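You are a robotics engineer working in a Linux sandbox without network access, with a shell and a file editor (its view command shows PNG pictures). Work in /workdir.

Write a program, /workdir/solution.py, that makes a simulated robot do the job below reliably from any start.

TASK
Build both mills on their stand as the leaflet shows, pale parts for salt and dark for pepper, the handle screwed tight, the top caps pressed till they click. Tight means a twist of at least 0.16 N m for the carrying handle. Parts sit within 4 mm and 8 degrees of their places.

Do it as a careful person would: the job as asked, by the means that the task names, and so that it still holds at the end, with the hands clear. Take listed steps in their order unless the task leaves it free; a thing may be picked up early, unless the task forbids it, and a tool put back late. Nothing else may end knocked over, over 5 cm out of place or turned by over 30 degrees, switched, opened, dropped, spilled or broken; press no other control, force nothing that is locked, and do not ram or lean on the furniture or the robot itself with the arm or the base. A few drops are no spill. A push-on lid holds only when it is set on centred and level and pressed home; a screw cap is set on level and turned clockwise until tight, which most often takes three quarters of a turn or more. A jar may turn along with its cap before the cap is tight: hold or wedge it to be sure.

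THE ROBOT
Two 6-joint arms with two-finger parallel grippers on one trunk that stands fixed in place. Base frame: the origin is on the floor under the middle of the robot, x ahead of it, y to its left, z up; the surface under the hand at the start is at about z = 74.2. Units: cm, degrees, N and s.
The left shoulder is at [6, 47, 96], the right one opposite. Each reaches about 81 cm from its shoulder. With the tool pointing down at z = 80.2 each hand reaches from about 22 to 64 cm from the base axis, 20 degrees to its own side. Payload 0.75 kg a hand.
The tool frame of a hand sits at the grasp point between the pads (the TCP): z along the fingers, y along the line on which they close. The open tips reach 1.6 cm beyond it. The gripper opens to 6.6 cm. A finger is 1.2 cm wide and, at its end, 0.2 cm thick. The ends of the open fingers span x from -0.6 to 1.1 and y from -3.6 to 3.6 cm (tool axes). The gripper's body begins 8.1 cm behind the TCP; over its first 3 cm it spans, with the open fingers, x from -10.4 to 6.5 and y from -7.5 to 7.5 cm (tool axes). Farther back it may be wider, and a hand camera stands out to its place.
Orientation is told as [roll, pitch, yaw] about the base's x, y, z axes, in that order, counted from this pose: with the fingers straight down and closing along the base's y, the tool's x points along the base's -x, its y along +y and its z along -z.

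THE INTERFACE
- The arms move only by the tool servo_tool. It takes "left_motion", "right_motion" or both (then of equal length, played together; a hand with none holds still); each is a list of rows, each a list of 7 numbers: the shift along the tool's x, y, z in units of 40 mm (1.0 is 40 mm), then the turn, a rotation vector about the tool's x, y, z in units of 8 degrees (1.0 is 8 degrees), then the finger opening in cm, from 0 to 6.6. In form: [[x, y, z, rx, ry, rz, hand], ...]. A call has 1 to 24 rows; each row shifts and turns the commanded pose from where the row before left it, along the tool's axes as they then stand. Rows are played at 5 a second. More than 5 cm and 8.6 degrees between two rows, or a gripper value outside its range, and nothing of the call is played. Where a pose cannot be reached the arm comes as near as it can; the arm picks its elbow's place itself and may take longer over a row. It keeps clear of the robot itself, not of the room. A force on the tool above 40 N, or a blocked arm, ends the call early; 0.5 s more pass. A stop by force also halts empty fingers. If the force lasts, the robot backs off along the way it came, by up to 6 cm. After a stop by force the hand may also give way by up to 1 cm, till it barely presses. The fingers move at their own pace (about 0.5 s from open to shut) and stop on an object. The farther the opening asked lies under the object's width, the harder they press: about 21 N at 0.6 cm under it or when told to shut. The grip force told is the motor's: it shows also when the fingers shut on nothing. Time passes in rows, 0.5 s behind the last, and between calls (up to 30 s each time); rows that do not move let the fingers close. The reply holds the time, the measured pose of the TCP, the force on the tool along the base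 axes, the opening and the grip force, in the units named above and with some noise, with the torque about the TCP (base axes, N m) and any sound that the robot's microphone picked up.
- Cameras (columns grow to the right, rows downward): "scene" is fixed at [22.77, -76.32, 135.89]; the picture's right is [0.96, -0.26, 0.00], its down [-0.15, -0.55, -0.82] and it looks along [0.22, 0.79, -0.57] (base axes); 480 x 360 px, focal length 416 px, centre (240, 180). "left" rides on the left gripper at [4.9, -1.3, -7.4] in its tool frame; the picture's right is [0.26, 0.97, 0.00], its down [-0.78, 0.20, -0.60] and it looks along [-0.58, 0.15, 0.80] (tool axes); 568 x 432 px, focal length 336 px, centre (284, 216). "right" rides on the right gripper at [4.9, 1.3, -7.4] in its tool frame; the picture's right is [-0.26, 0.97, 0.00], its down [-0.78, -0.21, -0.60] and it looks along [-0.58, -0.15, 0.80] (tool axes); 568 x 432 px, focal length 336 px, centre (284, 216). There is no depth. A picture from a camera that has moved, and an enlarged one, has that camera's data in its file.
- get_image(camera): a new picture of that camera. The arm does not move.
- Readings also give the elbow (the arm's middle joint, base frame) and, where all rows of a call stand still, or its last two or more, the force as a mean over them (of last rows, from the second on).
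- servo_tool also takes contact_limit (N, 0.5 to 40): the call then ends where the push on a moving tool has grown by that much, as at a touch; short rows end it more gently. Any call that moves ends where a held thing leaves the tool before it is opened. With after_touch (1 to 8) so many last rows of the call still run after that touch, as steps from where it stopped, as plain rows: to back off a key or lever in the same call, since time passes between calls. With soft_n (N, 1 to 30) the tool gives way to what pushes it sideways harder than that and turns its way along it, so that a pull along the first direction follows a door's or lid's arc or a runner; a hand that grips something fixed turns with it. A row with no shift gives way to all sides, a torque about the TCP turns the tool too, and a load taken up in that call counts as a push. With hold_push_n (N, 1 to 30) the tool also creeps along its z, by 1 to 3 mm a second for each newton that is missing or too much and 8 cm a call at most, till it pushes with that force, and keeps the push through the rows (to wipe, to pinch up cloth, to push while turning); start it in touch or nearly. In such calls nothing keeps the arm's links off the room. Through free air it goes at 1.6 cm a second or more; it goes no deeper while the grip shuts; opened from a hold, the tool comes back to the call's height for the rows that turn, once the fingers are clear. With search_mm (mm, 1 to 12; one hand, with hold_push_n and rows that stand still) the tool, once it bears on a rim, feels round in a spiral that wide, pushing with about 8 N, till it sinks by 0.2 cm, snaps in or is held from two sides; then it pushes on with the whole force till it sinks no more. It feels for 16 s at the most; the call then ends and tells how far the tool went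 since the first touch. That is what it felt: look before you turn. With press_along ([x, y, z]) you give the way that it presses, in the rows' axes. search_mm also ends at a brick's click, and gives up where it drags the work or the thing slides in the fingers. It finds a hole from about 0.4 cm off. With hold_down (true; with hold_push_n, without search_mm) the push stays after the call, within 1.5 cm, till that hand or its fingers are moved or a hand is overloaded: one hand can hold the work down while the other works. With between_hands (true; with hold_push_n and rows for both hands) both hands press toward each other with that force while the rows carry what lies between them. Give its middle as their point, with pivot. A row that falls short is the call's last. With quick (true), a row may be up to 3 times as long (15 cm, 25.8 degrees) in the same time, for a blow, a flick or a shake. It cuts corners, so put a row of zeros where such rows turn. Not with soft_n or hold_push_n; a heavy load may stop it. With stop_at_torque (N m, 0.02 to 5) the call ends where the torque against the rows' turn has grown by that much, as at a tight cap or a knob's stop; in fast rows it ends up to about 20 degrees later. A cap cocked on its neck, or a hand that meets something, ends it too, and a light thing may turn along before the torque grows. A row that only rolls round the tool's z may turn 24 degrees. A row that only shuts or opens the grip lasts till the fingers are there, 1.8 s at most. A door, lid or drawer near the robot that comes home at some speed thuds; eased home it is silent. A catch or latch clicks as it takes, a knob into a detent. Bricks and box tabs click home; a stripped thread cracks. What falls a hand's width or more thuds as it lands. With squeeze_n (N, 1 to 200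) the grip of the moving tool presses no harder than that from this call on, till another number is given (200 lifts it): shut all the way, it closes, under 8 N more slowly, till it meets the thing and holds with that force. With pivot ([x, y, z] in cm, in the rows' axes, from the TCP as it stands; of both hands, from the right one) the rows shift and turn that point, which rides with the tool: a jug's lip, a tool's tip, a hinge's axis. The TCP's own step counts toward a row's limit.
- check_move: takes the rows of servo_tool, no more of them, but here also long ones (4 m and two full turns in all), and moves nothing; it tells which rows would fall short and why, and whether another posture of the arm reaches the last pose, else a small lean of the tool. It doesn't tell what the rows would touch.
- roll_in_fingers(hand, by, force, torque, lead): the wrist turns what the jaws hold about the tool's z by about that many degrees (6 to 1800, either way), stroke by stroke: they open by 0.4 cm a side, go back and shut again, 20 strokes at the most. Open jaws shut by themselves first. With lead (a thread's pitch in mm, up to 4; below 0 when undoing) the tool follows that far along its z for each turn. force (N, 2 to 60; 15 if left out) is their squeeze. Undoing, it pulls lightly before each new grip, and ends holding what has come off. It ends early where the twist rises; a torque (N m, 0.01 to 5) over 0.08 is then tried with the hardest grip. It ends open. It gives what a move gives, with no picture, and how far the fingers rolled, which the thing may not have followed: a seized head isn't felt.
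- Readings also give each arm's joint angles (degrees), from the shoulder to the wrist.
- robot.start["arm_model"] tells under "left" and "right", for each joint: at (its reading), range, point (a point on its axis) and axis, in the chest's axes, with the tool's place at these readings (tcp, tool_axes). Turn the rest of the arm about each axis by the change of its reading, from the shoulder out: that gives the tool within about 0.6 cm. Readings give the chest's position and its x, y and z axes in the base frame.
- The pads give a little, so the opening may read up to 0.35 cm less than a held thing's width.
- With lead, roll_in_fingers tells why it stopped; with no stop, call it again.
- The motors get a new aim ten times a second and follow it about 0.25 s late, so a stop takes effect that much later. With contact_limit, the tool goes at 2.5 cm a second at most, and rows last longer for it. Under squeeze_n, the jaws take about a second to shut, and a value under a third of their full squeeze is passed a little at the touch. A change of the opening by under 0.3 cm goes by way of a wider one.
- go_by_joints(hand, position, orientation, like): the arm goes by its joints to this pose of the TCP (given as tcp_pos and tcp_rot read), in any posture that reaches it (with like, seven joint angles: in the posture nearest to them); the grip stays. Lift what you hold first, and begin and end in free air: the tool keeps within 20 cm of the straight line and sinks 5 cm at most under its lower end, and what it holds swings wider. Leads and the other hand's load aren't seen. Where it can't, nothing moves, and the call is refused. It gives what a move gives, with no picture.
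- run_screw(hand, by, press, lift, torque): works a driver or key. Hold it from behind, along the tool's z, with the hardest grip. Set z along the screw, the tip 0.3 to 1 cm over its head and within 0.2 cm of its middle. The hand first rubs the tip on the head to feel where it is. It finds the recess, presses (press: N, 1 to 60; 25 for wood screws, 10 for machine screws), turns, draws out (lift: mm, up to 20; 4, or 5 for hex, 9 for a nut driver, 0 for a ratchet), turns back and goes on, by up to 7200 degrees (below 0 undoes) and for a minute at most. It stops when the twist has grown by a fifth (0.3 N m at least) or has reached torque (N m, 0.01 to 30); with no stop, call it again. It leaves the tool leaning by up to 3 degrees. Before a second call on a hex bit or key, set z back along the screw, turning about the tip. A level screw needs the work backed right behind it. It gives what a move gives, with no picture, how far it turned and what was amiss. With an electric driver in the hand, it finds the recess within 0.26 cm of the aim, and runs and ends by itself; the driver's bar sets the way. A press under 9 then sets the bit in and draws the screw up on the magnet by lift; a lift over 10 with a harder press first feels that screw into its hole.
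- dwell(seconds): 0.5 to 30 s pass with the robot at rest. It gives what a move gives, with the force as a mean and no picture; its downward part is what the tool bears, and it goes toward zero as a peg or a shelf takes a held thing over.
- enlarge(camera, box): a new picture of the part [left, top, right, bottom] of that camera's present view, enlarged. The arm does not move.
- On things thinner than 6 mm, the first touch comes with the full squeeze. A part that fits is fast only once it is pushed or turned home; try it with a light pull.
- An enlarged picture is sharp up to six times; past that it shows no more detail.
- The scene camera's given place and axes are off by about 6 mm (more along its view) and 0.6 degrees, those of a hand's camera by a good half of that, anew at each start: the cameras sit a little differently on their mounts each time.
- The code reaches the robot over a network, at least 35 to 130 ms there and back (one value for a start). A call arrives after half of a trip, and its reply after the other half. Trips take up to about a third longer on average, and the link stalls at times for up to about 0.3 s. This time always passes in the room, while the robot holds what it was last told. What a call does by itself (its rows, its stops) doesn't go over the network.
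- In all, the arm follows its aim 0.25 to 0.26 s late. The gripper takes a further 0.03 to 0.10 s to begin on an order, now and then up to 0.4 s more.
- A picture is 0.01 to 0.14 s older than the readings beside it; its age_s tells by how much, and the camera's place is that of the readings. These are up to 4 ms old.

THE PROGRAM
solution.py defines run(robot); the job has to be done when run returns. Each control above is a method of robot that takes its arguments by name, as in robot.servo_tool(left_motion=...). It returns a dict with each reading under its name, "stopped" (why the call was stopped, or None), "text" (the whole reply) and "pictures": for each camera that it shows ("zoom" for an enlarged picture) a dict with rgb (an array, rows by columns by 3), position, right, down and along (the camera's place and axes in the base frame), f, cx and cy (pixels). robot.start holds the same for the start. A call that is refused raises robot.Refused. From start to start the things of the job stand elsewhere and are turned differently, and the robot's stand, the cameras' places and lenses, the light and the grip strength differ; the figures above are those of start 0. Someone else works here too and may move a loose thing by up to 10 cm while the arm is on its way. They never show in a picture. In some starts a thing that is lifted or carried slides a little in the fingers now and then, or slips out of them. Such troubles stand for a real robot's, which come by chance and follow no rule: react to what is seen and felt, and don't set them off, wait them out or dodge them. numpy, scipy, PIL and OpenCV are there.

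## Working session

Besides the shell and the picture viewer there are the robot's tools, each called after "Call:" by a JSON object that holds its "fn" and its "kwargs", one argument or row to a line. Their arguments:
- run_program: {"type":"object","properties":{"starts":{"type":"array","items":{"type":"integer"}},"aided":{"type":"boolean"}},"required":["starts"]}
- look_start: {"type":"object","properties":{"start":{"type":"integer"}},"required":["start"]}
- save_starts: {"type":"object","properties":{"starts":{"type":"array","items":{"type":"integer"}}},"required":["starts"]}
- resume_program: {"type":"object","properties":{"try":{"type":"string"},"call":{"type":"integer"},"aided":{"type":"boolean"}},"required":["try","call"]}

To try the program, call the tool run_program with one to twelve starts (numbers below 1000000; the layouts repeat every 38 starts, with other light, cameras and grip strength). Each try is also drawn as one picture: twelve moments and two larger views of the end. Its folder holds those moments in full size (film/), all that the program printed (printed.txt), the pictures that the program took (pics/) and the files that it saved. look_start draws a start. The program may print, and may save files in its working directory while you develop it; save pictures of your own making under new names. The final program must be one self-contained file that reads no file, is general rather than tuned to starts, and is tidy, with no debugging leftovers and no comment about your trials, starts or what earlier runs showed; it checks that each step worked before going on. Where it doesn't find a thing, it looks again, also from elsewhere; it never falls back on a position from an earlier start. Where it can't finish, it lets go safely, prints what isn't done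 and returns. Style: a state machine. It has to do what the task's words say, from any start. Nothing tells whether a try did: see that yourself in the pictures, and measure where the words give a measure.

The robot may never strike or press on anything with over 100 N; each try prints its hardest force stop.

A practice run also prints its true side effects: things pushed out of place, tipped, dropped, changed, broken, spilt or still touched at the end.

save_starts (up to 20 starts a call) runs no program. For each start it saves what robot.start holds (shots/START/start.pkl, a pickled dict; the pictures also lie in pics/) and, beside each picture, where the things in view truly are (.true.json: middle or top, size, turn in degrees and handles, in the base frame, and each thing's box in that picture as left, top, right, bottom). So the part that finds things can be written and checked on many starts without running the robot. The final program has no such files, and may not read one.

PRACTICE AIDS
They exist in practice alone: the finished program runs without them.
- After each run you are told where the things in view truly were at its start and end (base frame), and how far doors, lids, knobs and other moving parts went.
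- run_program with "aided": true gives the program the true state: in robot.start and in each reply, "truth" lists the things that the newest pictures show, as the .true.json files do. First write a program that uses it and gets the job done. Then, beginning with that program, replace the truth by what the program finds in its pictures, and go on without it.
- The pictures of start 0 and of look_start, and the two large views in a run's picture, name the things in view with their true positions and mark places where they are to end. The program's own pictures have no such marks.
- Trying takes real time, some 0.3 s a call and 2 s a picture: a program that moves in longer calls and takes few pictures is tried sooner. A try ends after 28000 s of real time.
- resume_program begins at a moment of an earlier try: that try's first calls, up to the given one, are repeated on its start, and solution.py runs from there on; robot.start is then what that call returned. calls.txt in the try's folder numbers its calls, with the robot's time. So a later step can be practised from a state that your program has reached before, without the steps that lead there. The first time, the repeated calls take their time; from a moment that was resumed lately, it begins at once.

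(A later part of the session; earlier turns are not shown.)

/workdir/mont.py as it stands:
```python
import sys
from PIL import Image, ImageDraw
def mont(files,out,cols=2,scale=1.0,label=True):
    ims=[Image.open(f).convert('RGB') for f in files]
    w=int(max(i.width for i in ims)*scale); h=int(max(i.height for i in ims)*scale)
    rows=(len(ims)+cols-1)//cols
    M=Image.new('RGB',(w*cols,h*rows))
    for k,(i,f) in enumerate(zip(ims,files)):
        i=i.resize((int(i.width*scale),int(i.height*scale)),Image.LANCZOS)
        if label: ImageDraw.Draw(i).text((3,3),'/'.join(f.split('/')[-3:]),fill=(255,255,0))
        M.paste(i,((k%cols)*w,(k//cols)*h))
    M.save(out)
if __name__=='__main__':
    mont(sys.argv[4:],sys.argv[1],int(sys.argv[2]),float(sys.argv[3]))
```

```bash
cd /workdir; grep -n "spindle" runs/033_start27/out.txt | head -5; awk '/^[0-9]+ choose \(.spindle., .pepper/{f=1} f' runs/033_start27/out.txt | cut -c1-260 | head -70
```

```text
40:   BEARS 57 spindle [61.52  5.97 74.75] tilt 0 [0.7  0.67 0.68 0.74 0.71 0.64 0.76] True
41:   FOUND 42 stand(48.4,0.3,0.0) 0.77/0.0 rack(61.6,-0.0,0.0) 0.83/0.0 head(51.6,-18.2,0.0) 0.88/4.4 head(36.9,8.7,0.1) 0.84/4.9 cap(35.5,-14.5,0.0) 0.78/4.9 collar(43.2,-18.1,-0.0) 0.77/4.9 cap(40.2,1.8,0.0) 0.82/4.8 handle(56.9,-7.6,0.0) 0.78/4.5 ring(35.8,-20.3,0.0) 0.74/4.1 ring(30.7,16.6,0.0) 0.72/5.1 collar(52.5,23.0,0.0) 0.67/4.8 spring(32.9,-6.3,0.0) 0.69/5.0 foot(40.1,22.0,0.0) 0.64/4.9 spring(32.1,24.5,-0.0) 0.63/5.0 barrel(60.7,-15.8,-0.0) 0.78/5.0 barrel(60.7,15.3,0.0) 0.70/5.0 spindle(61.6,-0.0,0.5) 0.79/3.9 foot(33.2,-0.4,-0.0) 0.61/4.8 spindle(61.6,6.0,0.5) 0.66/5.2
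339:386 choose ('spindle', 'salt') t=594 real=1035 cpu=78
340:   plan left spindle [61.59  6.06 74.64] lean 40 heading -36  [('spring', ('foot', 'pepper'))]
341:386 approach ('spindle', 'salt') t=594 real=1036 cpu=79
410 choose ('spindle', 'pepper') t=631 real=1086 cpu=81
   plan right spindle [61.65  0.04 74.62] lean 60 heading 70  [('spring', ('foot', 'pepper'))]
410 approach ('spindle', 'pepper') t=631 real=1087 cpu=81
      play 411 l 15 err [-0.16 -0.11  0.09] [ 0.23 -0.7   0.38 -0.82 -0.51  0.4 ] F [5.4, -5.6, 4.5] M [-0.13, -0.27, 0.0] w 6.58 0.1
      play 413 r 27 err [0.13 0.14 0.18] [-0.1   0.42 -0.85  0.33  0.6   0.09] F [2.7, -0.1, 3.8] M [-0.04, 0.1, 0.31] w 2.79 0.0
   see 414 x1 0.87 r spindle:0.87(51) moved [-0.01  0.14  0.01] tilt 0.0 true [61.4, -0.5, 81.5] tilt 0 err [ 0.24  0.68 -0.07]
      play 415 r 6 err [0.14 0.23 0.51] [ 0.15 -0.04 -0.72 -0.33 -0.14  0.03] F [-15.1, -9.1, 3.5] M [0.09, 0.21, 0.25] w 2.79 0.0
   see 416 x1 0.90 r spindle:0.90(50) moved [0.02 0.08 0.06] tilt 0.0 true [61.4, -0.5, 81.5] tilt 0 err [ 0.26  0.75 -0.02]
416 grasp ('spindle', 'pepper') t=645 real=1099 cpu=82
      play 418 r 4 err [0.05 0.13 0.17] [ 0.08  0.21 -0.7  -0.41  0.13  0.51] F [-16.3, -10.8, 2.8] M [0.05, -0.11, -0.24] w 2.79 0.0
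      play 419 r 2 err [0.06 0.14 0.11] [ 0.12  0.21 -0.59 -0.4  -0.06  0.53] F [1.2, 1.8, 2.3] M [0.04, -0.11, -0.2] w 2.79 0.0
      play 420 r 2 err [-0.1  -0.03 -0.3 ] [-0.04  0.3  -0.23 -0.32  0.46  0.4 ] F [-9.4, -3.6, 3.1] M [0.01, -0.16, -0.23] w 2.79 0.1
      play 421 r 2 err [0.17 0.14 0.44] [-0.    0.14 -0.76  0.28  0.01 -0.14] F [6.2, 2.5, -3.6] M [-0.03, 0.14, 0.26] w 2.79 0.1
      play 422 r 2 err [0.09 0.06 0.26] [ 0.04 -0.05 -0.29 -0.18 -0.09  0.29] F [2.4, 1.9, 1.3] M [0.11, -0.13, -0.23] w 2.79 0.0
      play 423 r 2 err [-0.08 -0.02 -0.17] [ 0.02 -0.03  0.31  0.13 -0.05 -0.33] F [3.2, 2.2, 1.5] M [-0.1, -0.08, -0.04] w 2.79 0.1
   settle 418 +5 [0.05 0.13 0.2 ] -> [-0.07 -0.01 -0.16] [-0.25  0.14  1.15] False
      play 425 r 6 err [ 0.03 -0.01 -1.06] [-0.07  1.19 -0.48  0.37  0.04 -0.47] F [6.8, 4.2, -6.3] M [0.1, -0.09, -0.23] w 0.52 26.3
425 carry ('spindle', 'pepper') t=656 real=1108 cpu=82
      play 426 r 7 err [-0.02  0.15  0.66] [ 0.23 -0.7  -0.02 -0.13 -0.3   0.41] F [11.4, 6.1, -4.8] M [0.07, 0.04, 0.26] w 0.51 26.5
426 align ('spindle', 'pepper') t=658 real=1110 cpu=82
      play 427 r 4 err [ 0.06 -0.07  0.33] [-0.07 -0.4   0.19  0.32 -0.08 -0.64] F [-6.6, -3.6, 2.9] M [-0.13, -0.07, -0.02] w 0.51 26.0
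      play 428 l 18 err [-0.17  0.32 -0.14] [-0.11 -0.27  0.58  0.77  0.41 -0.44] F [-5.9, 9.6, 2.7] M [0.28, 0.19, 0.1] w 6.58 0.0
   see 430 x2 0.56 rl spindle:0.94(28)/0.36(146) foot:0.00(0)/0.69(367) moved [0.17 1.16 0.28] tilt 2.0 true [50.3, -5.7, 83.4] tilt 19 err [ 0.07 -0.07  2.74]
      play 432 r 2 err [0.56 0.04 1.06] [-0.27 -0.56 -0.55  0.95  0.08  0.33] F [6.0, 1.5, 10.2] M [-0.04, -0.03, -0.28] w 0.52 25.6
      play 433 r 2 err [0.26 0.06 0.95] [-0.18 -0.67 -0.08  1.16  0.38 -0.24] F [4.1, -0.9, 15.8] M [-0.23, -0.12, -0.19] w 0.52 26.0
   settle 431 +2 [0.57 1.33 1.64] -> [0.33 0.31 1.05] [0.52 0.34 2.21] False
   see 435 x2 0.53 rl spindle:0.93(30)/0.31(145) foot:0.00(0)/0.68(365) moved [0.15 0.56 0.62] tilt 3.5 true [50.0, -6.3, 83.2] tilt 25 err [ 0.02 -0.34  2.93]
   settle 436 +0 [0.44 0.92 1.6 ] -> [0.44 0.92 1.6 ] [ 3.55 -0.31  2.52] False
   see 438 x4 0.54 rl spindle:0.94(28)/0.33(145) foot:0.00(0)/0.68(367) moved [0.05 0.08 0.11] tilt 4.0 true [50.0, -6.3, 83.2] tilt 25 err [-0.01 -0.34  2.99]
      play 440 r 2 err [-0.25 -0.22 -0.7 ] [-0.02  0.34  0.64  0.27 -0.16 -1.28] F [3.0, -1.5, 5.0] M [0.25, -0.02, 0.08] w 0.52 25.9
      play 441 r 2 err [-0.21 -0.22 -0.65] [-0.05  0.34  0.34 -0.67 -0.09  0.63] F [3.0, -1.2, -6.0] M [0.01, 0.01, 0.16] w 0.51 26.0
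      play 442 r 2 err [-0.08  0.08 -0.13] [ 0.13  0.14 -0.21 -0.75 -0.04  1.04] F [1.4, 0.0, -7.4] M [-0.01, 0.06, 0.19] w 0.52 26.2
      play 443 r 2 err [-0.05  0.12  0.01] [ 0.11  0.07 -0.05  0.23  0.07 -0.35] F [10.8, 4.7, -7.1] M [-0.04, 0.03, 0.21] w 0.51 26.4
      play 444 r 2 err [-0.18 -0.07 -0.06] [ 0.05 -0.22  0.52  0.35 -0.08 -0.64] F [11.3, 5.4, -6.4] M [0.03, 0.03, 0.23] w 0.51 26.2
   settle 439 +5 [0.46 0.97 1.66] -> [-0.15 -0.09 -0.07] [-0.11  0.02  1.49] False
444 thread ('spindle', 'pepper') t=678 real=1145 cpu=86
      play 445 r 4 err [-0.06  0.09  0.4 ] [ 0.14 -0.51 -0.03 -0.75 -0.12  0.69] F [0.6, -1.3, 5.2] M [0.13, 0.04, 0.2] w 0.51 26.5
445 lower ('spindle', 'pepper') t=679 real=1147 cpu=86
      play 446 r 2 err [-0.08  0.04 -0.01] [ 0.1  -0.06  0.07 -0.12 -0.09  0.21] F [-2.4, -0.8, 4.2] M [-0.06, -0.14, -0.31] w 0.52 26.1
446 release ('spindle', 'pepper') t=680 real=1148 cpu=86
      play 449 r 6 err [-0.2   0.23 -0.06] [ 0.4  -0.01  0.09  0.14 -0.25 -0.21] F [8.9, 5.3, -5.7] M [-0.16, -0.12, -0.25] w 2.8 0.0
449 inspect ('spindle', 'pepper') t=684 real=1152 cpu=86
   see 451 x3 0.26 rl spindle:0.32(68)/0.21(131) moved [-0.02 -0.01  0.25] tilt 1.0 true [49.3, -7.0, 78.0] tilt 89 err [ 0.08 -0.03  4.97]
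PRINT Trouble in 'inspect': the spindle is not seen where it should be
451 recover ('spindle', 'pepper') t=684 real=1156 cpu=87
452 survey ('spindle', 'pepper') t=687 real=1157 cpu=87
      play 453 r 15 err [ 0.02 -0.04  0.1 ] [-0.35 -0.28  0.04  0.29 -0.11 -0.71] F [6.5, 3.5, 2.5] M [0.22, -0.2, 0.01] w 6.61 0.1
      play 454 l 18 err [-0.01 -0.16 -0.27] [ 0.12  0.02  0.56 -0.54 -0.84  0.16] F [5.5, -6.8, 3.0] M [-0.11, -0.27, 0.06] w 6.58 0.0
      play 459 l 7 err [-0.15  0.25 -0.32] [ 0.05 -0.06  0.64  0.07 -0.15 -0.24] F [-4.8, 7.5, -1.4] M [0.29, 0.14, -0.01] w 6.58 0.1
      play 461 l 7 err [ 0.07 -0.37 -0.08] [-0.34  0.32 -0.12 -0.46 -0.38  0.08] F [2.1, -0.7, -7.3] M [-0.12, -0.3, 0.04] w 6.58 0.0
      play 463 l 9 err [-0.04  0.1   0.05] [ 0.21  0.12 -0.28 -0.22  0.52  0.23] F [-14.0, 3.2, -5.0] M [-0.07, -0.31, 0.01] w 6.58 0.1
      play 465 l 8 err [-0.02  0.16  0.08] [ 0.11 -0.01 -0.14  0.09  0.44  0.43] F [-12.9, 8.1, -2.9] M [0.0, 0.1, -0.06] w 6.58 0.0
      play 467 l 16 err [ 0.06 -0.15 -0.32] [-0.29  0.64 -0.4   0.54  0.09 -0.3 ] F [-0.4, 0.5, -6.8] M [-0.22, -0.24, 0.01] w 6.58 0.2
      play 469 l 10 err [-0.01 -0.02  0.09] [-0.06  0.08 -0.29  0.06  0.33  0.05] F [6.8, -13.7, 2.4] M [0.24, 0.19, 0.0] w 6.58 0.1
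      play 471 l 7 err [-0.1   0.06  0.19] [ 0.06 -0.64  0.65 -0.24 -0.48  0.1 ] F [-11.0, 12.4, -4.3] M [-0.22, -0.26, -0.05] w 6.58 0.1
      play 473 l 17 err [-0.06 -0.03 -0.06] [-0.    0.25 -0.33 -0.22  0.62 -0.58] F [10.3, -9.6, 0.4] M [0.25, 0.23, -0.03] w 6.58 0.1
      play 475 l 10 err [0.03 0.04 0.03] [ 0.4  -0.64  0.47 -0.32 -0.74  0.73] F [6.2, -6.2, 3.0] M [-0.25, -0.18, -0.02] w 6.58 0.1
      play 476 r 6 err [-0.11 -0.23 -0.37] [ 0.09  0.47  0.13 -0.51  0.53  0.69] F [-5.0, -5.9, -1.0] M [-0.22, 0.18, 0.04] w 6.61 0.0
      play 478 r 8 err [-0.02  0.12  0.03] [-0.23 -0.32  0.27  0.69 -0.39 -0.56] F [1.0, 1.8, -6.3] M [0.13, -0.26, -0.05] w 6.61 0.0
      play 480 r 9 err [ 0.02 -0.11 -0.19] [-0.22  0.45 -0.3   0.16  0.44 -0.08] F [-12.8, -0.2, -3.7] M [-0.04, -0.28, -0.01] w 6.61 0.0
      play 482 r 8 err [ 0.05 -0.03 -0.07] [ 0.03  0.26 -0.28 -0.23  0.29 -0.21] F [-8.0, -5.7, -1.8] M [-0.11, 0.34, 0.02] w 6.61 0.1
      play 485 r 16 err [ 0.11  0.05 -0.41] [ 0.28  0.3   0.3  -0.76 -0.56 -0.06] F [8.4, 11.1, 2.1] M [0.2, -0.25, 0.02] w 6.61 0.0
      play 488 r 10 err [-0.07  0.02  0.07] [ 0.17  0.06 -0.2  -0.13  0.33  0.32] F [5.8, 10.0, 3.0] M [-0.2, 0.21, -0.03] w 6.61 0.1
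      play 490 r 7 err [-0.1   0.04 -0.16] [-0.04 -0.04  0.36  0.38 -0.29 -0.27] F [-9.4, -9.6, -4.4] M [0.2, -0.22, 0.05] w 6.61 0.1
      play 492 r 17 err [-0.23  0.03  0.19] [ 0.12 -0.48  0.24  0.26  0.14  0.43] F [8.5, 7.0, 1.2] M [-0.21, 0.21, 0.0] w 6.61 0.0
      play 494 r 9 err [0.09 0.03 0.03] [ 0.   -0.39  0.32 -0.1  -0.77  0.04] F [5.9, 3.1, 3.0] M [0.22, -0.15, -0.01] w 6.61 0.0
      play 496 l 7 err [ 0.01  0.07 -0.46] [ 0.17  0.51  0.42 -0.03 -0.14  0.33] F [-8.0, 0.9, -5.9] M [0.09, -0.28, 0.06] w 6.58 0.1
      play 498 l 7 err [-0.06  0.07  0.23] [ 0.37 -0.38 -0.16 -0.32  0.2   0.66] F [7.2, -3.6, 4.8] M [0.07, 0.29, -0.05] w 6.58 0.0
      play 500 l 7 err [-0.06 -0.09 -0.33] [-0.72  0.37  0.34  0.63 -0.14 -0.69] F [-4.0, 6.4, -5.9] M [-0.19, -0.08, -0.01] w 6.58 0.1
      play 502 l 8 err [ 0.05 -0.08  0.21] [-0.19 -0.17 -0.22  0.12 -0.12 -0.21] F [6.0, -6.6, 5.1] M [0.24, 0.22, -0.01] w 6.58 0.0
```

View /workdir/runs/033_start27/film.png

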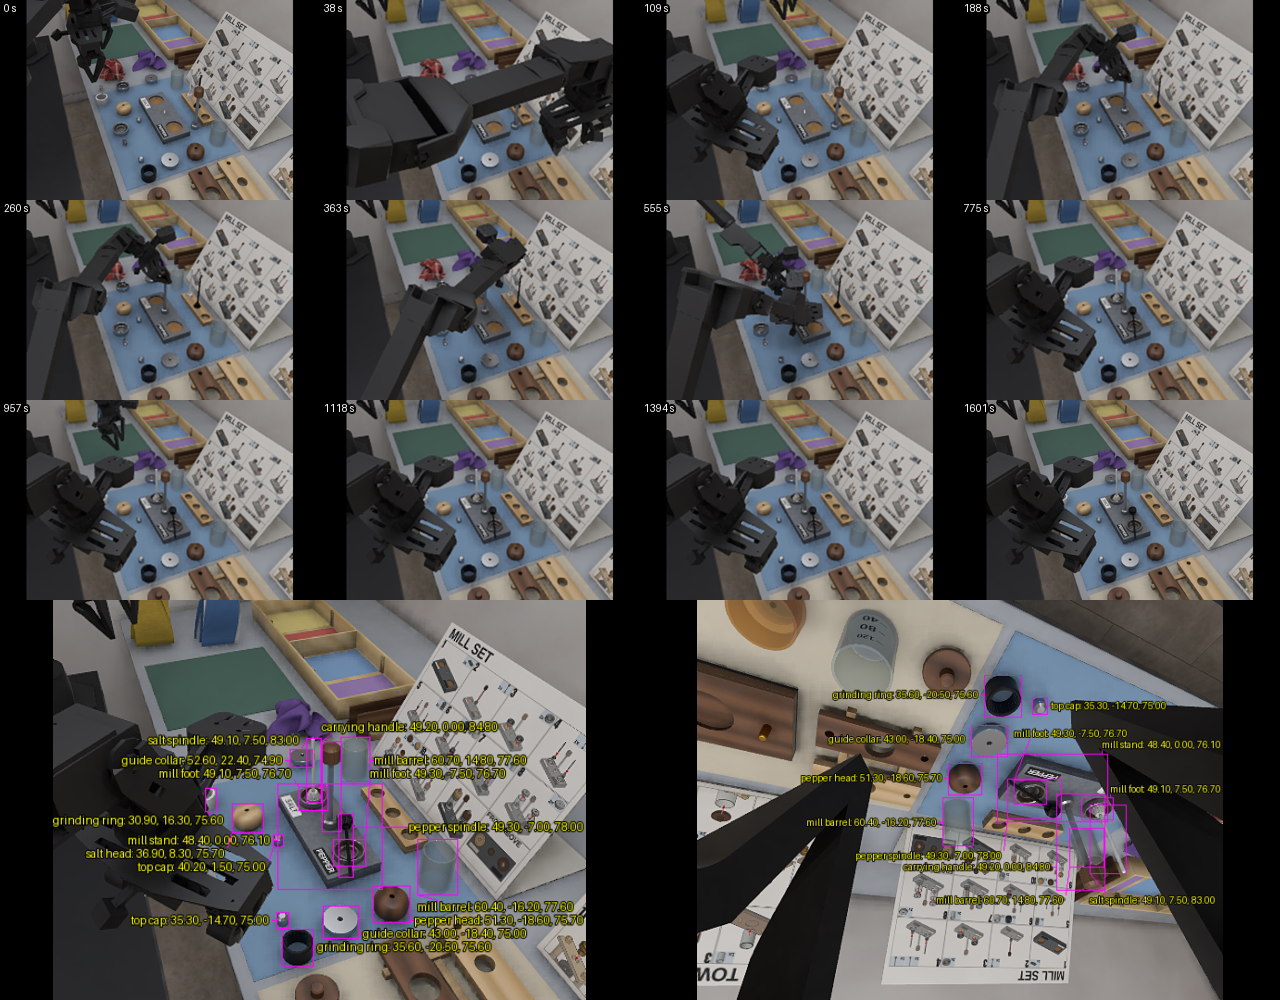

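```bash
cd /workdir; ls runs/033_start27/ov | grep -E "^04(14|16|30|35|38|51)"; python3 mont.py m1.png 3 0.8 runs/033_start27/ov/0416_0.jpg runs/033_start27/ov/0430_0.jpg runs/033_start27/ov/0430_1.jpg runs/033_start27/ov/0438_0.jpg runs/033_start27/ov/0438_1.jpg runs/033_start27/ov/0451_1.jpg; sed -n 420,432p runs/033_start27/calls.txt | cut -c1-250
```

```text
0414_0.jpg
0416_0.jpg
0430_0.jpg
0430_1.jpg
0435_0.jpg
0435_1.jpg
0438_0.jpg
0438_1.jpg
0451_0.jpg
0451_1.jpg
420 649.6 s servo_tool
421 650.6 s servo_tool
422 651.6 s servo_tool
423 652.6 s servo_tool
424 654.0 s servo_tool
425 655.8 s servo_tool
426 657.8 s servo_tool
427 659.2 s servo_tool
428 663.7 s servo_tool
429 663.8 s get_image
430 663.9 s enlarge
431 665.9 s dwell
432 666.9 s servo_tool
```

View /workdir/m1.png

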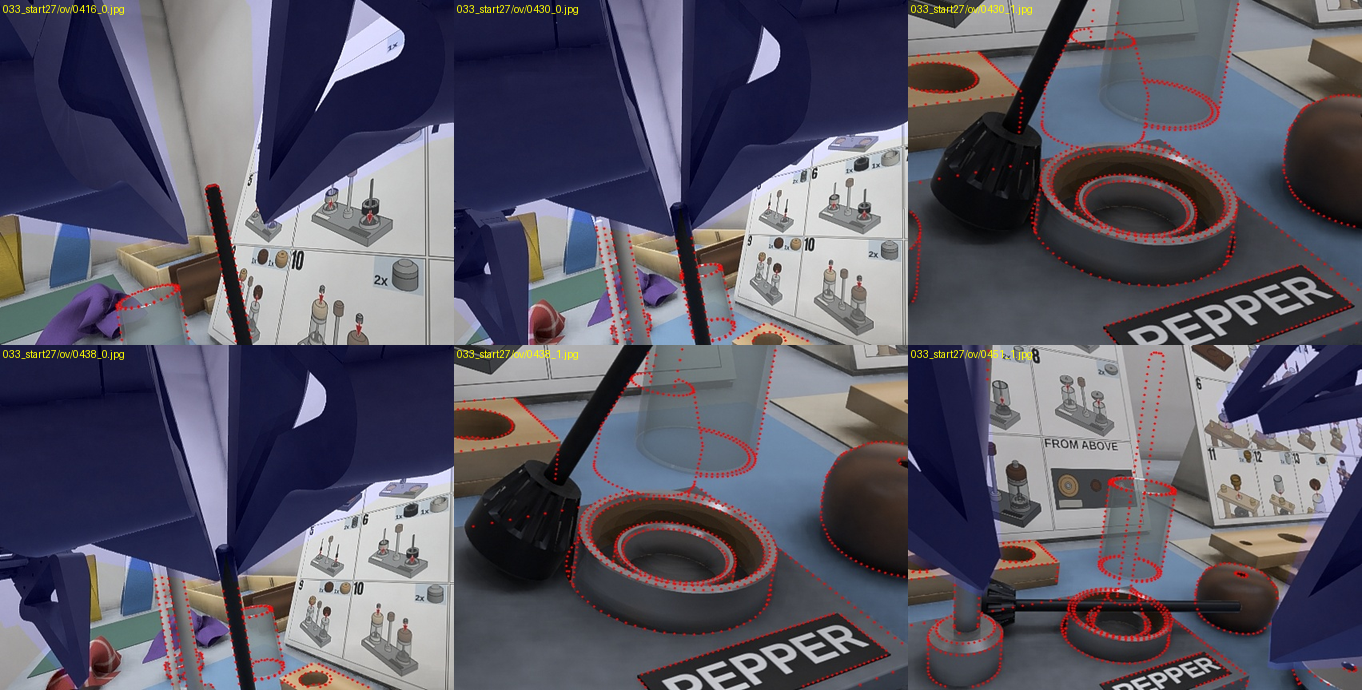

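```bash
cd /workdir; cat src/c_vision.py
```

```text
# --------------------------------------------------------------------------------------
# Fitting shapes and cameras to the edges in pictures
# --------------------------------------------------------------------------------------

class Frame:
    """A pose that is known relative to a parent frame."""

    def __init__(self, local=Pose(), parent=None):
        self.local, self.parent = local, parent

    @property
    def pose(self):
        return self.parent.pose @ self.local if self.parent else self.local

    def lineage(self):
        return [self] + (self.parent.lineage() if self.parent else [])

    def twists(self):
        """How each of the six numbers of `local` moves space: shift at the origin, and spin."""
        axes = (self.parent.pose.R if self.parent else np.eye(3)).T
        return np.block([[axes, 0 * axes], [np.cross(self.pose.p, axes), axes]]).T


class Thing(Frame):
    def __init__(self, kind, local, parent=None, shade=0.0):
        super().__init__(local, parent)
        self.kind, self.shape, self.shade = kind, SHAPES[kind], shade

    @property
    def middle(self):
        return self.pose.out(UP * self.shape.height / 2)

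    @property
    def top(self):
        return self.pose.out(UP * self.shape.height)

    @property
    def tilt(self):
        return np.degrees(np.arccos(np.clip(self.pose.axis[2], -1, 1)))

    def distance(self, points):
        return self.shape.distance(self.pose.into(points))

    def spheres(self, pose=None):
        spheres = self.shape.spheres()
        return np.c_[(pose or self.pose).out(spheres[:, :3]), spheres[:, 3]]


class Picture:
    """An image and the frame of its camera; `blind` marks where the robot is in the way."""

    def __init__(self, data, camera, readings=None):
        self.readings = readings
        self.rgb, self.f = np.asarray(data["rgb"], np.uint8), float(data["f"])
        self.centre = np.array([data["cx"], data["cy"]]) - 0.5
        self.camera, self.pose = camera, camera.pose
        self.size = np.array(self.rgb.shape[1::-1])
        self.blind = np.zeros(self.rgb.shape[:2], np.uint8)
        self.tone = cv2.GaussianBlur(np.log(self.rgb.astype(np.float32) + 30), (0, 0), 0.8)
        self.ridges = {}

    def cover(self, corners, margin):
        """Mark the image of a convex body as blind."""
        q = self.pose.into(corners + margin * np.sign(corners - corners.mean(0)))
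        near, far = q[q[:, 2] <= 0.5], q[q[:, 2] > 0.5]
        if len(far):
            share = (far[:, None, 2:] - 0.5) / (far[:, None, 2:] - near[:, 2:])
            q = np.vstack([far, (far[:, None] + share * (near - far[:, None])).reshape(-1, 3)])
            uv = np.clip(self.centre + self.f * q[:, :2] / q[:, 2:], -30000, 30000)
            cv2.fillConvexPoly(self.blind, cv2.convexHull(np.round(uv).astype(np.int32)), 1)

    def project(self, points):
        q = self.pose.into(points)
        return self.centre + self.f * q[..., :2] / np.maximum(q[..., 2:], 0.1), q[..., 2]

    def ray(self, pixels):
        q = (np.asarray(pixels, float) - self.centre) / self.f
        return unit(np.concatenate([q, np.ones(q.shape[:-1] + (1,))], -1) @ self.pose.R.T)

    def shows(self, points, margin=3):
        uv, depth = self.project(points)
        inside = (depth > 1) & (uv > margin).all(-1) & (uv < self.size - 1 - margin).all(-1)
        ij = np.clip(np.round(uv), 0, self.size - 1).astype(int)
        return inside & (self.blind[ij[..., 1], ij[..., 0]] == 0)

    def sample(self, image, uv):
        uv = np.asarray(uv, np.float32)
        return cv2.remap(image, uv[..., 0], uv[..., 1], cv2.INTER_LINEAR, borderMode=cv2.BORDER_REPLICATE)

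    def ridge_maps(self, blur):
        """For eight directions, how much more edge (per cent) there is at each pixel than round about."""
        if blur not in self.ridges:
            gx, gy = (cv2.Sobel(self.tone, cv2.CV_32F, *order, scale=1 / 8) for order in ((1, 0), (0, 1)))
            xx, xy, yy = (gx * gx).mean(2), (gx * gy).mean(2), (gy * gy).mean(2)
            strength, angle = np.sqrt(xx + yy), 0.5 * np.arctan2(2 * xy, xx - yy)
            grid = np.dstack(np.meshgrid(np.arange(self.size[0]), np.arange(self.size[1])))
            across = np.dstack([np.cos(angle), np.sin(angle)])
            crest = np.maximum(self.sample(strength, grid + across), self.sample(strength, grid - across)) <= strength
            strength = crest * (self.blind == 0) * strength ** 2 / (strength ** 2 + EDGE ** 2)
            maps = []
            for k in range(8):
                lines = (strength * np.cos(angle - k * np.pi / 8) ** 16).astype(np.float32)
                near = np.minimum(cv2.GaussianBlur(lines, (0, 0), blur) * 2.5 * blur, 1)
                maps.append(near - cv2.blur(near, (int(6 * blur) * 2 + 1,) * 2))
            self.ridges[blur] = np.round(100 * np.array(maps)).astype(np.int8)
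        return self.ridges[blur]


EDGE = 0.016


class Outline:
    """The edges of one thing that a picture should show."""

    def __init__(self, picture, thing, others=(), spacing=5.0, whole=False):
        self.picture, self.thing = picture, thing
        eye, pose = picture.pose.p, thing.pose
        step = max(spacing * norm(thing.middle - eye) / picture.f, 0.06)
        local, tangents = thing.shape.edges(pose.into(eye), step)
        points = pose.out(local)
        seen = picture.shows(points) | whole
        for other in [thing] + [other for other in others if other is not thing]:
            if seen.any() and in_line(eye, thing, other):
                place = other.pose
                seen[seen] = ~other.shape.hides(place.into(points[seen]), place.into(eye))
        self.points, tangents = points[seen], unit(tangents[seen]) @ pose.R.T
        self.uv, self.depth = picture.project(self.points)
        self.slack = np.hypot(0.6, 0.015 * picture.f / self.depth)
        self.along = unit(picture.project(self.points + 0.01 * tangents)[0] - self.uv)
        self.across = self.along[:, ::-1] * [1, -1]

    def __len__(self):
        return len(self.points)

    def peaks(self, reach):
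        """Offsets (pixels) and weights of the picture's edges across each point."""
        t = np.arange(-reach - 2, reach + 3)
        line = self.uv[:, None] + t[None, :, None] * self.across[:, None]
        tone = sum(self.picture.sample(self.picture.tone, line + k * self.along[:, None]) for k in (-1.5, 0, 1.5)) / 3
        slope = np.sqrt(((tone[:, 2:] - tone[:, :-2]) ** 2).mean(2)) / 2
        left, mid, right = slope[:, :-2], slope[:, 1:-1], slope[:, 2:]
        weight = np.where((mid > left) & (mid >= right), mid ** 2 / (mid ** 2 + EDGE ** 2), 0)
        weight *= self.picture.sample(self.picture.blind, line[:, 2:-2]) == 0
        offset = t[2:-2] + np.clip(0.5 * (right - left) / np.maximum(2 * mid - left - right, 1e-9), -0.5, 0.5)
        return offset, weight * (0.5 + 0.5 * mid / (mid.max(1, keepdims=True) + 1e-9))

    def pull(self):
        """How far each point goes across its edge (pixels) per cm that it moves."""
        pose = self.picture.pose
        q = pose.into(self.points)
        slope = np.c_[self.across, -(self.across * q[:, :2]).sum(1) / q[:, 2]] * self.picture.f / q[:, 2:]
        return slope @ pose.R.T

    def support(self):
        """The share of the points that lie on an edge of the picture."""
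        if not len(self):
            return 0.0
        offset, weight = self.peaks(4)
        hits = (weight * np.exp(-0.5 * (offset / (1.6 * self.slack[:, None])) ** 2)).max(1)
        return float(hits.mean()) / self.thing.shape.clarity


def support(pictures, things, others=(), unseen=0.0):
    """The same share for several things and pictures; `unseen` if they show hardly anything of them."""
    outlines = [Outline(picture, thing, others) for picture in pictures for thing in things]
    weights = np.array([len(outline) / (len(outline) + 40) for outline in outlines])
    return float(weights @ [outline.support() for outline in outlines] / weights.sum()) if weights.sum() > 0.25 else unseen


def in_line(eye, thing, other):
    a, b = thing.middle - eye, other.middle - eye
    size_a, size_b = (np.hypot(t.shape.radius, t.shape.height / 2) for t in (thing, other))
    if norm(a) < size_a or norm(b) < size_b:
        return True
    return unit(a) @ unit(b) > np.cos(np.arcsin(size_a / norm(a)) + np.arcsin(size_b / norm(b)))


def direction_bins(across):
    return np.round(np.arctan2(across[:, 1], across[:, 0]) * 8 / np.pi).astype(int) % 8


def shift_scores(picture, uv, across, reach, blur, weights=None):
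    """The edge evidence for the points when all are shifted alike, by up to `reach` pixels."""
    maps = picture.ridge_maps(blur)
    weights = np.ones(len(uv)) if weights is None else weights
    scores = np.zeros((2 * reach + 1, 2 * reach + 1), np.float32)
    width, height = picture.size
    for (u, v), k, w in zip(np.round(uv).astype(int).tolist(), direction_bins(across), weights):
        u0, u1, v0, v1 = max(u - reach, 0), min(u + reach + 1, width), max(v - reach, 0), min(v + reach + 1, height)
        if u0 < u1 and v0 < v1:
            scores[v0 - v + reach:v1 - v + reach, u0 - u + reach:u1 - u + reach] += w * maps[k, v0:v1, u0:u1]
    return scores / max(100 * weights.sum(), 1e-9)


def deviations(xy, z, tilt, yaw):
    """A covariance from standard deviations in cm and degrees."""
    return np.diag(np.r_[xy, xy, z, np.radians([tilt, tilt, yaw])] ** 2)


class Belief:
    """One Gaussian over all uncertain frames: joint offsets, cameras and things."""

    def __init__(self):
        self.span, self.P = {}, np.zeros((0, 0))

    def loosen(self, frame, covariance, keep=1.0):
        """Add doubt about a frame; with keep=0, forget what was known of it."""
        if frame not in self.span:
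            self.span[frame] = slice(len(self.P), len(self.P) + 6)
            self.P = np.pad(self.P, (0, 6))
        span = self.span[frame]
        self.P[span] *= keep
        self.P[:, span] *= keep
        self.P[span, span] += covariance

    def forget(self, frame):
        gone = self.span.pop(frame)
        self.P = np.delete(np.delete(self.P, gone, 0), gone, 1)
        self.span = {other: slice(6 * k, 6 * k + 6) for k, other in enumerate(self.span)}

    def saved(self):
        return {frame: frame.local for frame in self.span}, self.P.copy()

    def restore(self, saved):
        for frame, local in saved[0].items():
            frame.local = local
        self.P[:len(saved[1]), :len(saved[1])] = saved[1]

    def links(self, frame, other):
        """The state's columns that move `frame` relative to `other`, and their twists."""
        mine, theirs = frame.lineage(), other.lineage() if other else []
        moving = [(f, 1) for f in mine if f not in theirs] + [(f, -1) for f in theirs if f not in mine]
        moving = [(f, sign) for f, sign in moving if f in self.span]
        columns = np.array([i for f, _ in moving for i in range(self.span[f].start, self.span[f].stop)], int)
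        return columns, np.hstack([np.zeros((6, 0))] + [sign * f.twists() for f, sign in moving])

    def spread(self, frame, other, point):
        """The covariance of a point of `frame`, as seen from `other`."""
        columns, twists = self.links(frame, other)
        moves = twists[:3] + np.cross(twists[3:].T, point).T
        return moves @ self.P[np.ix_(columns, columns)] @ moves.T

    def blur(self, outline, frame, other):
        """By how many pixels an outline may be off through the doubt between two frames."""
        spread = self.spread(frame, other, outline.points.mean(0))
        axes = outline.picture.pose.R[:, :2]
        return np.sqrt(np.linalg.eigvalsh(axes.T @ spread @ axes)[-1] + 1e-9) * outline.picture.f / outline.depth.mean()

    def fit(self, pictures, things, coarse=()):
        """Update the belief so that the things' outlines lie on the pictures' edges."""
        start, gone = self.saved()[0], np.zeros(len(self.P))
        for stage in (self.seek_together, self.seek_singly, *coarse, 3.0, 1.7, 1.0):
            views = []
            for picture in pictures:
                picture.pose = picture.camera.pose
                outlines = (Outline(picture, thing, things) for thing in things)
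                views.append([outline for outline in outlines if len(outline) > 5])
            outlines = sum(views, [])
            if not outlines:
                return
            if callable(stage):
                shifts = [shift for view in views if view for shift in stage(view)]
                if not any(shift.any() for shift in shifts):
                    continue
                edges, widths = [(shift[:, None], np.ones((len(shift), 1))) for shift in shifts], [100.0]
            else:
                edges = [o.peaks(int(min(3 * stage * o.slack.max() + 2, 60))) for o in outlines]
                widths = stage * np.geomspace(1.2, 0.7, 5)
            gone, normal = self.solve(outlines, edges, widths, gone)
            for frame, span in self.span.items():
                frame.local = start[frame].moved(gone[span])
        self.P -= self.P @ np.linalg.solve(np.eye(len(gone)) + normal @ self.P, normal @ self.P)
        self.P = (self.P + self.P.T) / 2
        for picture in pictures:
            picture.pose = picture.camera.pose

    def solve(self, outlines, edges, widths, gone):
        """The most likely state, each outline point being drawn softly to the edges near it."""
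        rows = []
        for outline in outlines:
            columns, twists = self.links(outline.thing, outline.picture.camera)
            pull = outline.pull()
            rows.append((columns, np.c_[pull, np.cross(outline.points, pull)] @ twists))
        total = gone
        for width in widths:
            normal, right = np.zeros_like(self.P), np.zeros(len(gone))
            for outline, (offset, weight), (columns, jacobian) in zip(outlines, edges, rows):
                miss = offset - (jacobian @ (total - gone)[columns])[:, None]
                near = weight * np.exp(-0.5 * (miss / (width * 1.5 * outline.slack[:, None])) ** 2)
                found = near.sum(1)
                aim = (near * offset).sum(1) / (found + 1e-12) + jacobian @ gone[columns]
                w = found / (found + 0.25) / (outline.slack ** 2 * np.clip(width, 1, 3) * (1 + len(found) / 25))
                normal[np.ix_(columns, columns)] += jacobian.T @ (jacobian * w[:, None])
                right[columns] += jacobian.T @ (w * aim)
            total = self.P @ np.linalg.solve(np.eye(len(gone)) + normal @ self.P, right)
        return total, normal

    def seek_together(self, outlines):
        """Offsets across the outlines from shifting and rolling those of the standing things alike."""
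        picture = outlines[0].picture
        loose = [o for o in outlines if o.thing.parent not in picture.camera.lineage()] or outlines
        blur = np.median([self.blur(o, o.thing, picture.camera) for o in loose])
        if blur < 2.5:
            return [np.zeros(len(o)) for o in outlines]
        uv, across = np.vstack([o.uv for o in loose]), np.vstack([o.across for o in loose])
        weights = np.concatenate([np.full(len(o), (len(o) + 25) ** -0.5) for o in loose])
        middle, every = uv.mean(0), len(uv) // 500 + 1
        step = 2.5 / norm(uv - middle, axis=1).mean()
        count = int(min(1.5 * blur / picture.f, 0.12) / step)
        tries = []
        for roll in np.arange(-count, count + 1) * step:
            spin = turn(UP * roll)[:2, :2]
            rolled = middle + (uv - middle) @ spin
            tries.append((*best_shift(picture, rolled[::every], across[::every], blur, weights[::every]), spin))
        _, shift, spin = max(tries, key=lambda t: t[0])
        return [((middle + (o.uv - middle) @ spin + shift - o.uv) * o.across).sum(1) * (o in loose) for o in outlines]

    def seek_singly(self, outlines):
        """Offsets across the outlines from shifting each doubtful thing by itself."""
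        offsets = []
        for o in outlines:
            blur = min(self.blur(o, o.thing, other) for other in (o.thing.parent, o.picture.camera))
            offsets.append(o.across @ (best_shift(o.picture, o.uv, o.across, blur)[1] if blur > 2.5 else np.zeros(2)))
        return offsets


def best_shift(picture, uv, across, blur, weights=None):
    """The score and the size of the shift that puts points on edges, if `blur` pixels are to be expected."""
    reach = int(min(3 * blur + 2, 110))
    steps = np.arange(-reach, reach + 1)
    scores = shift_scores(picture, uv, across, reach, 2.0, weights) - 0.008 * (steps[:, None] ** 2 + steps ** 2) / blur ** 2
    v, u = np.unravel_index(scores.argmax(), scores.shape)
    return scores[v, u], steps[[u, v]].astype(float)
```

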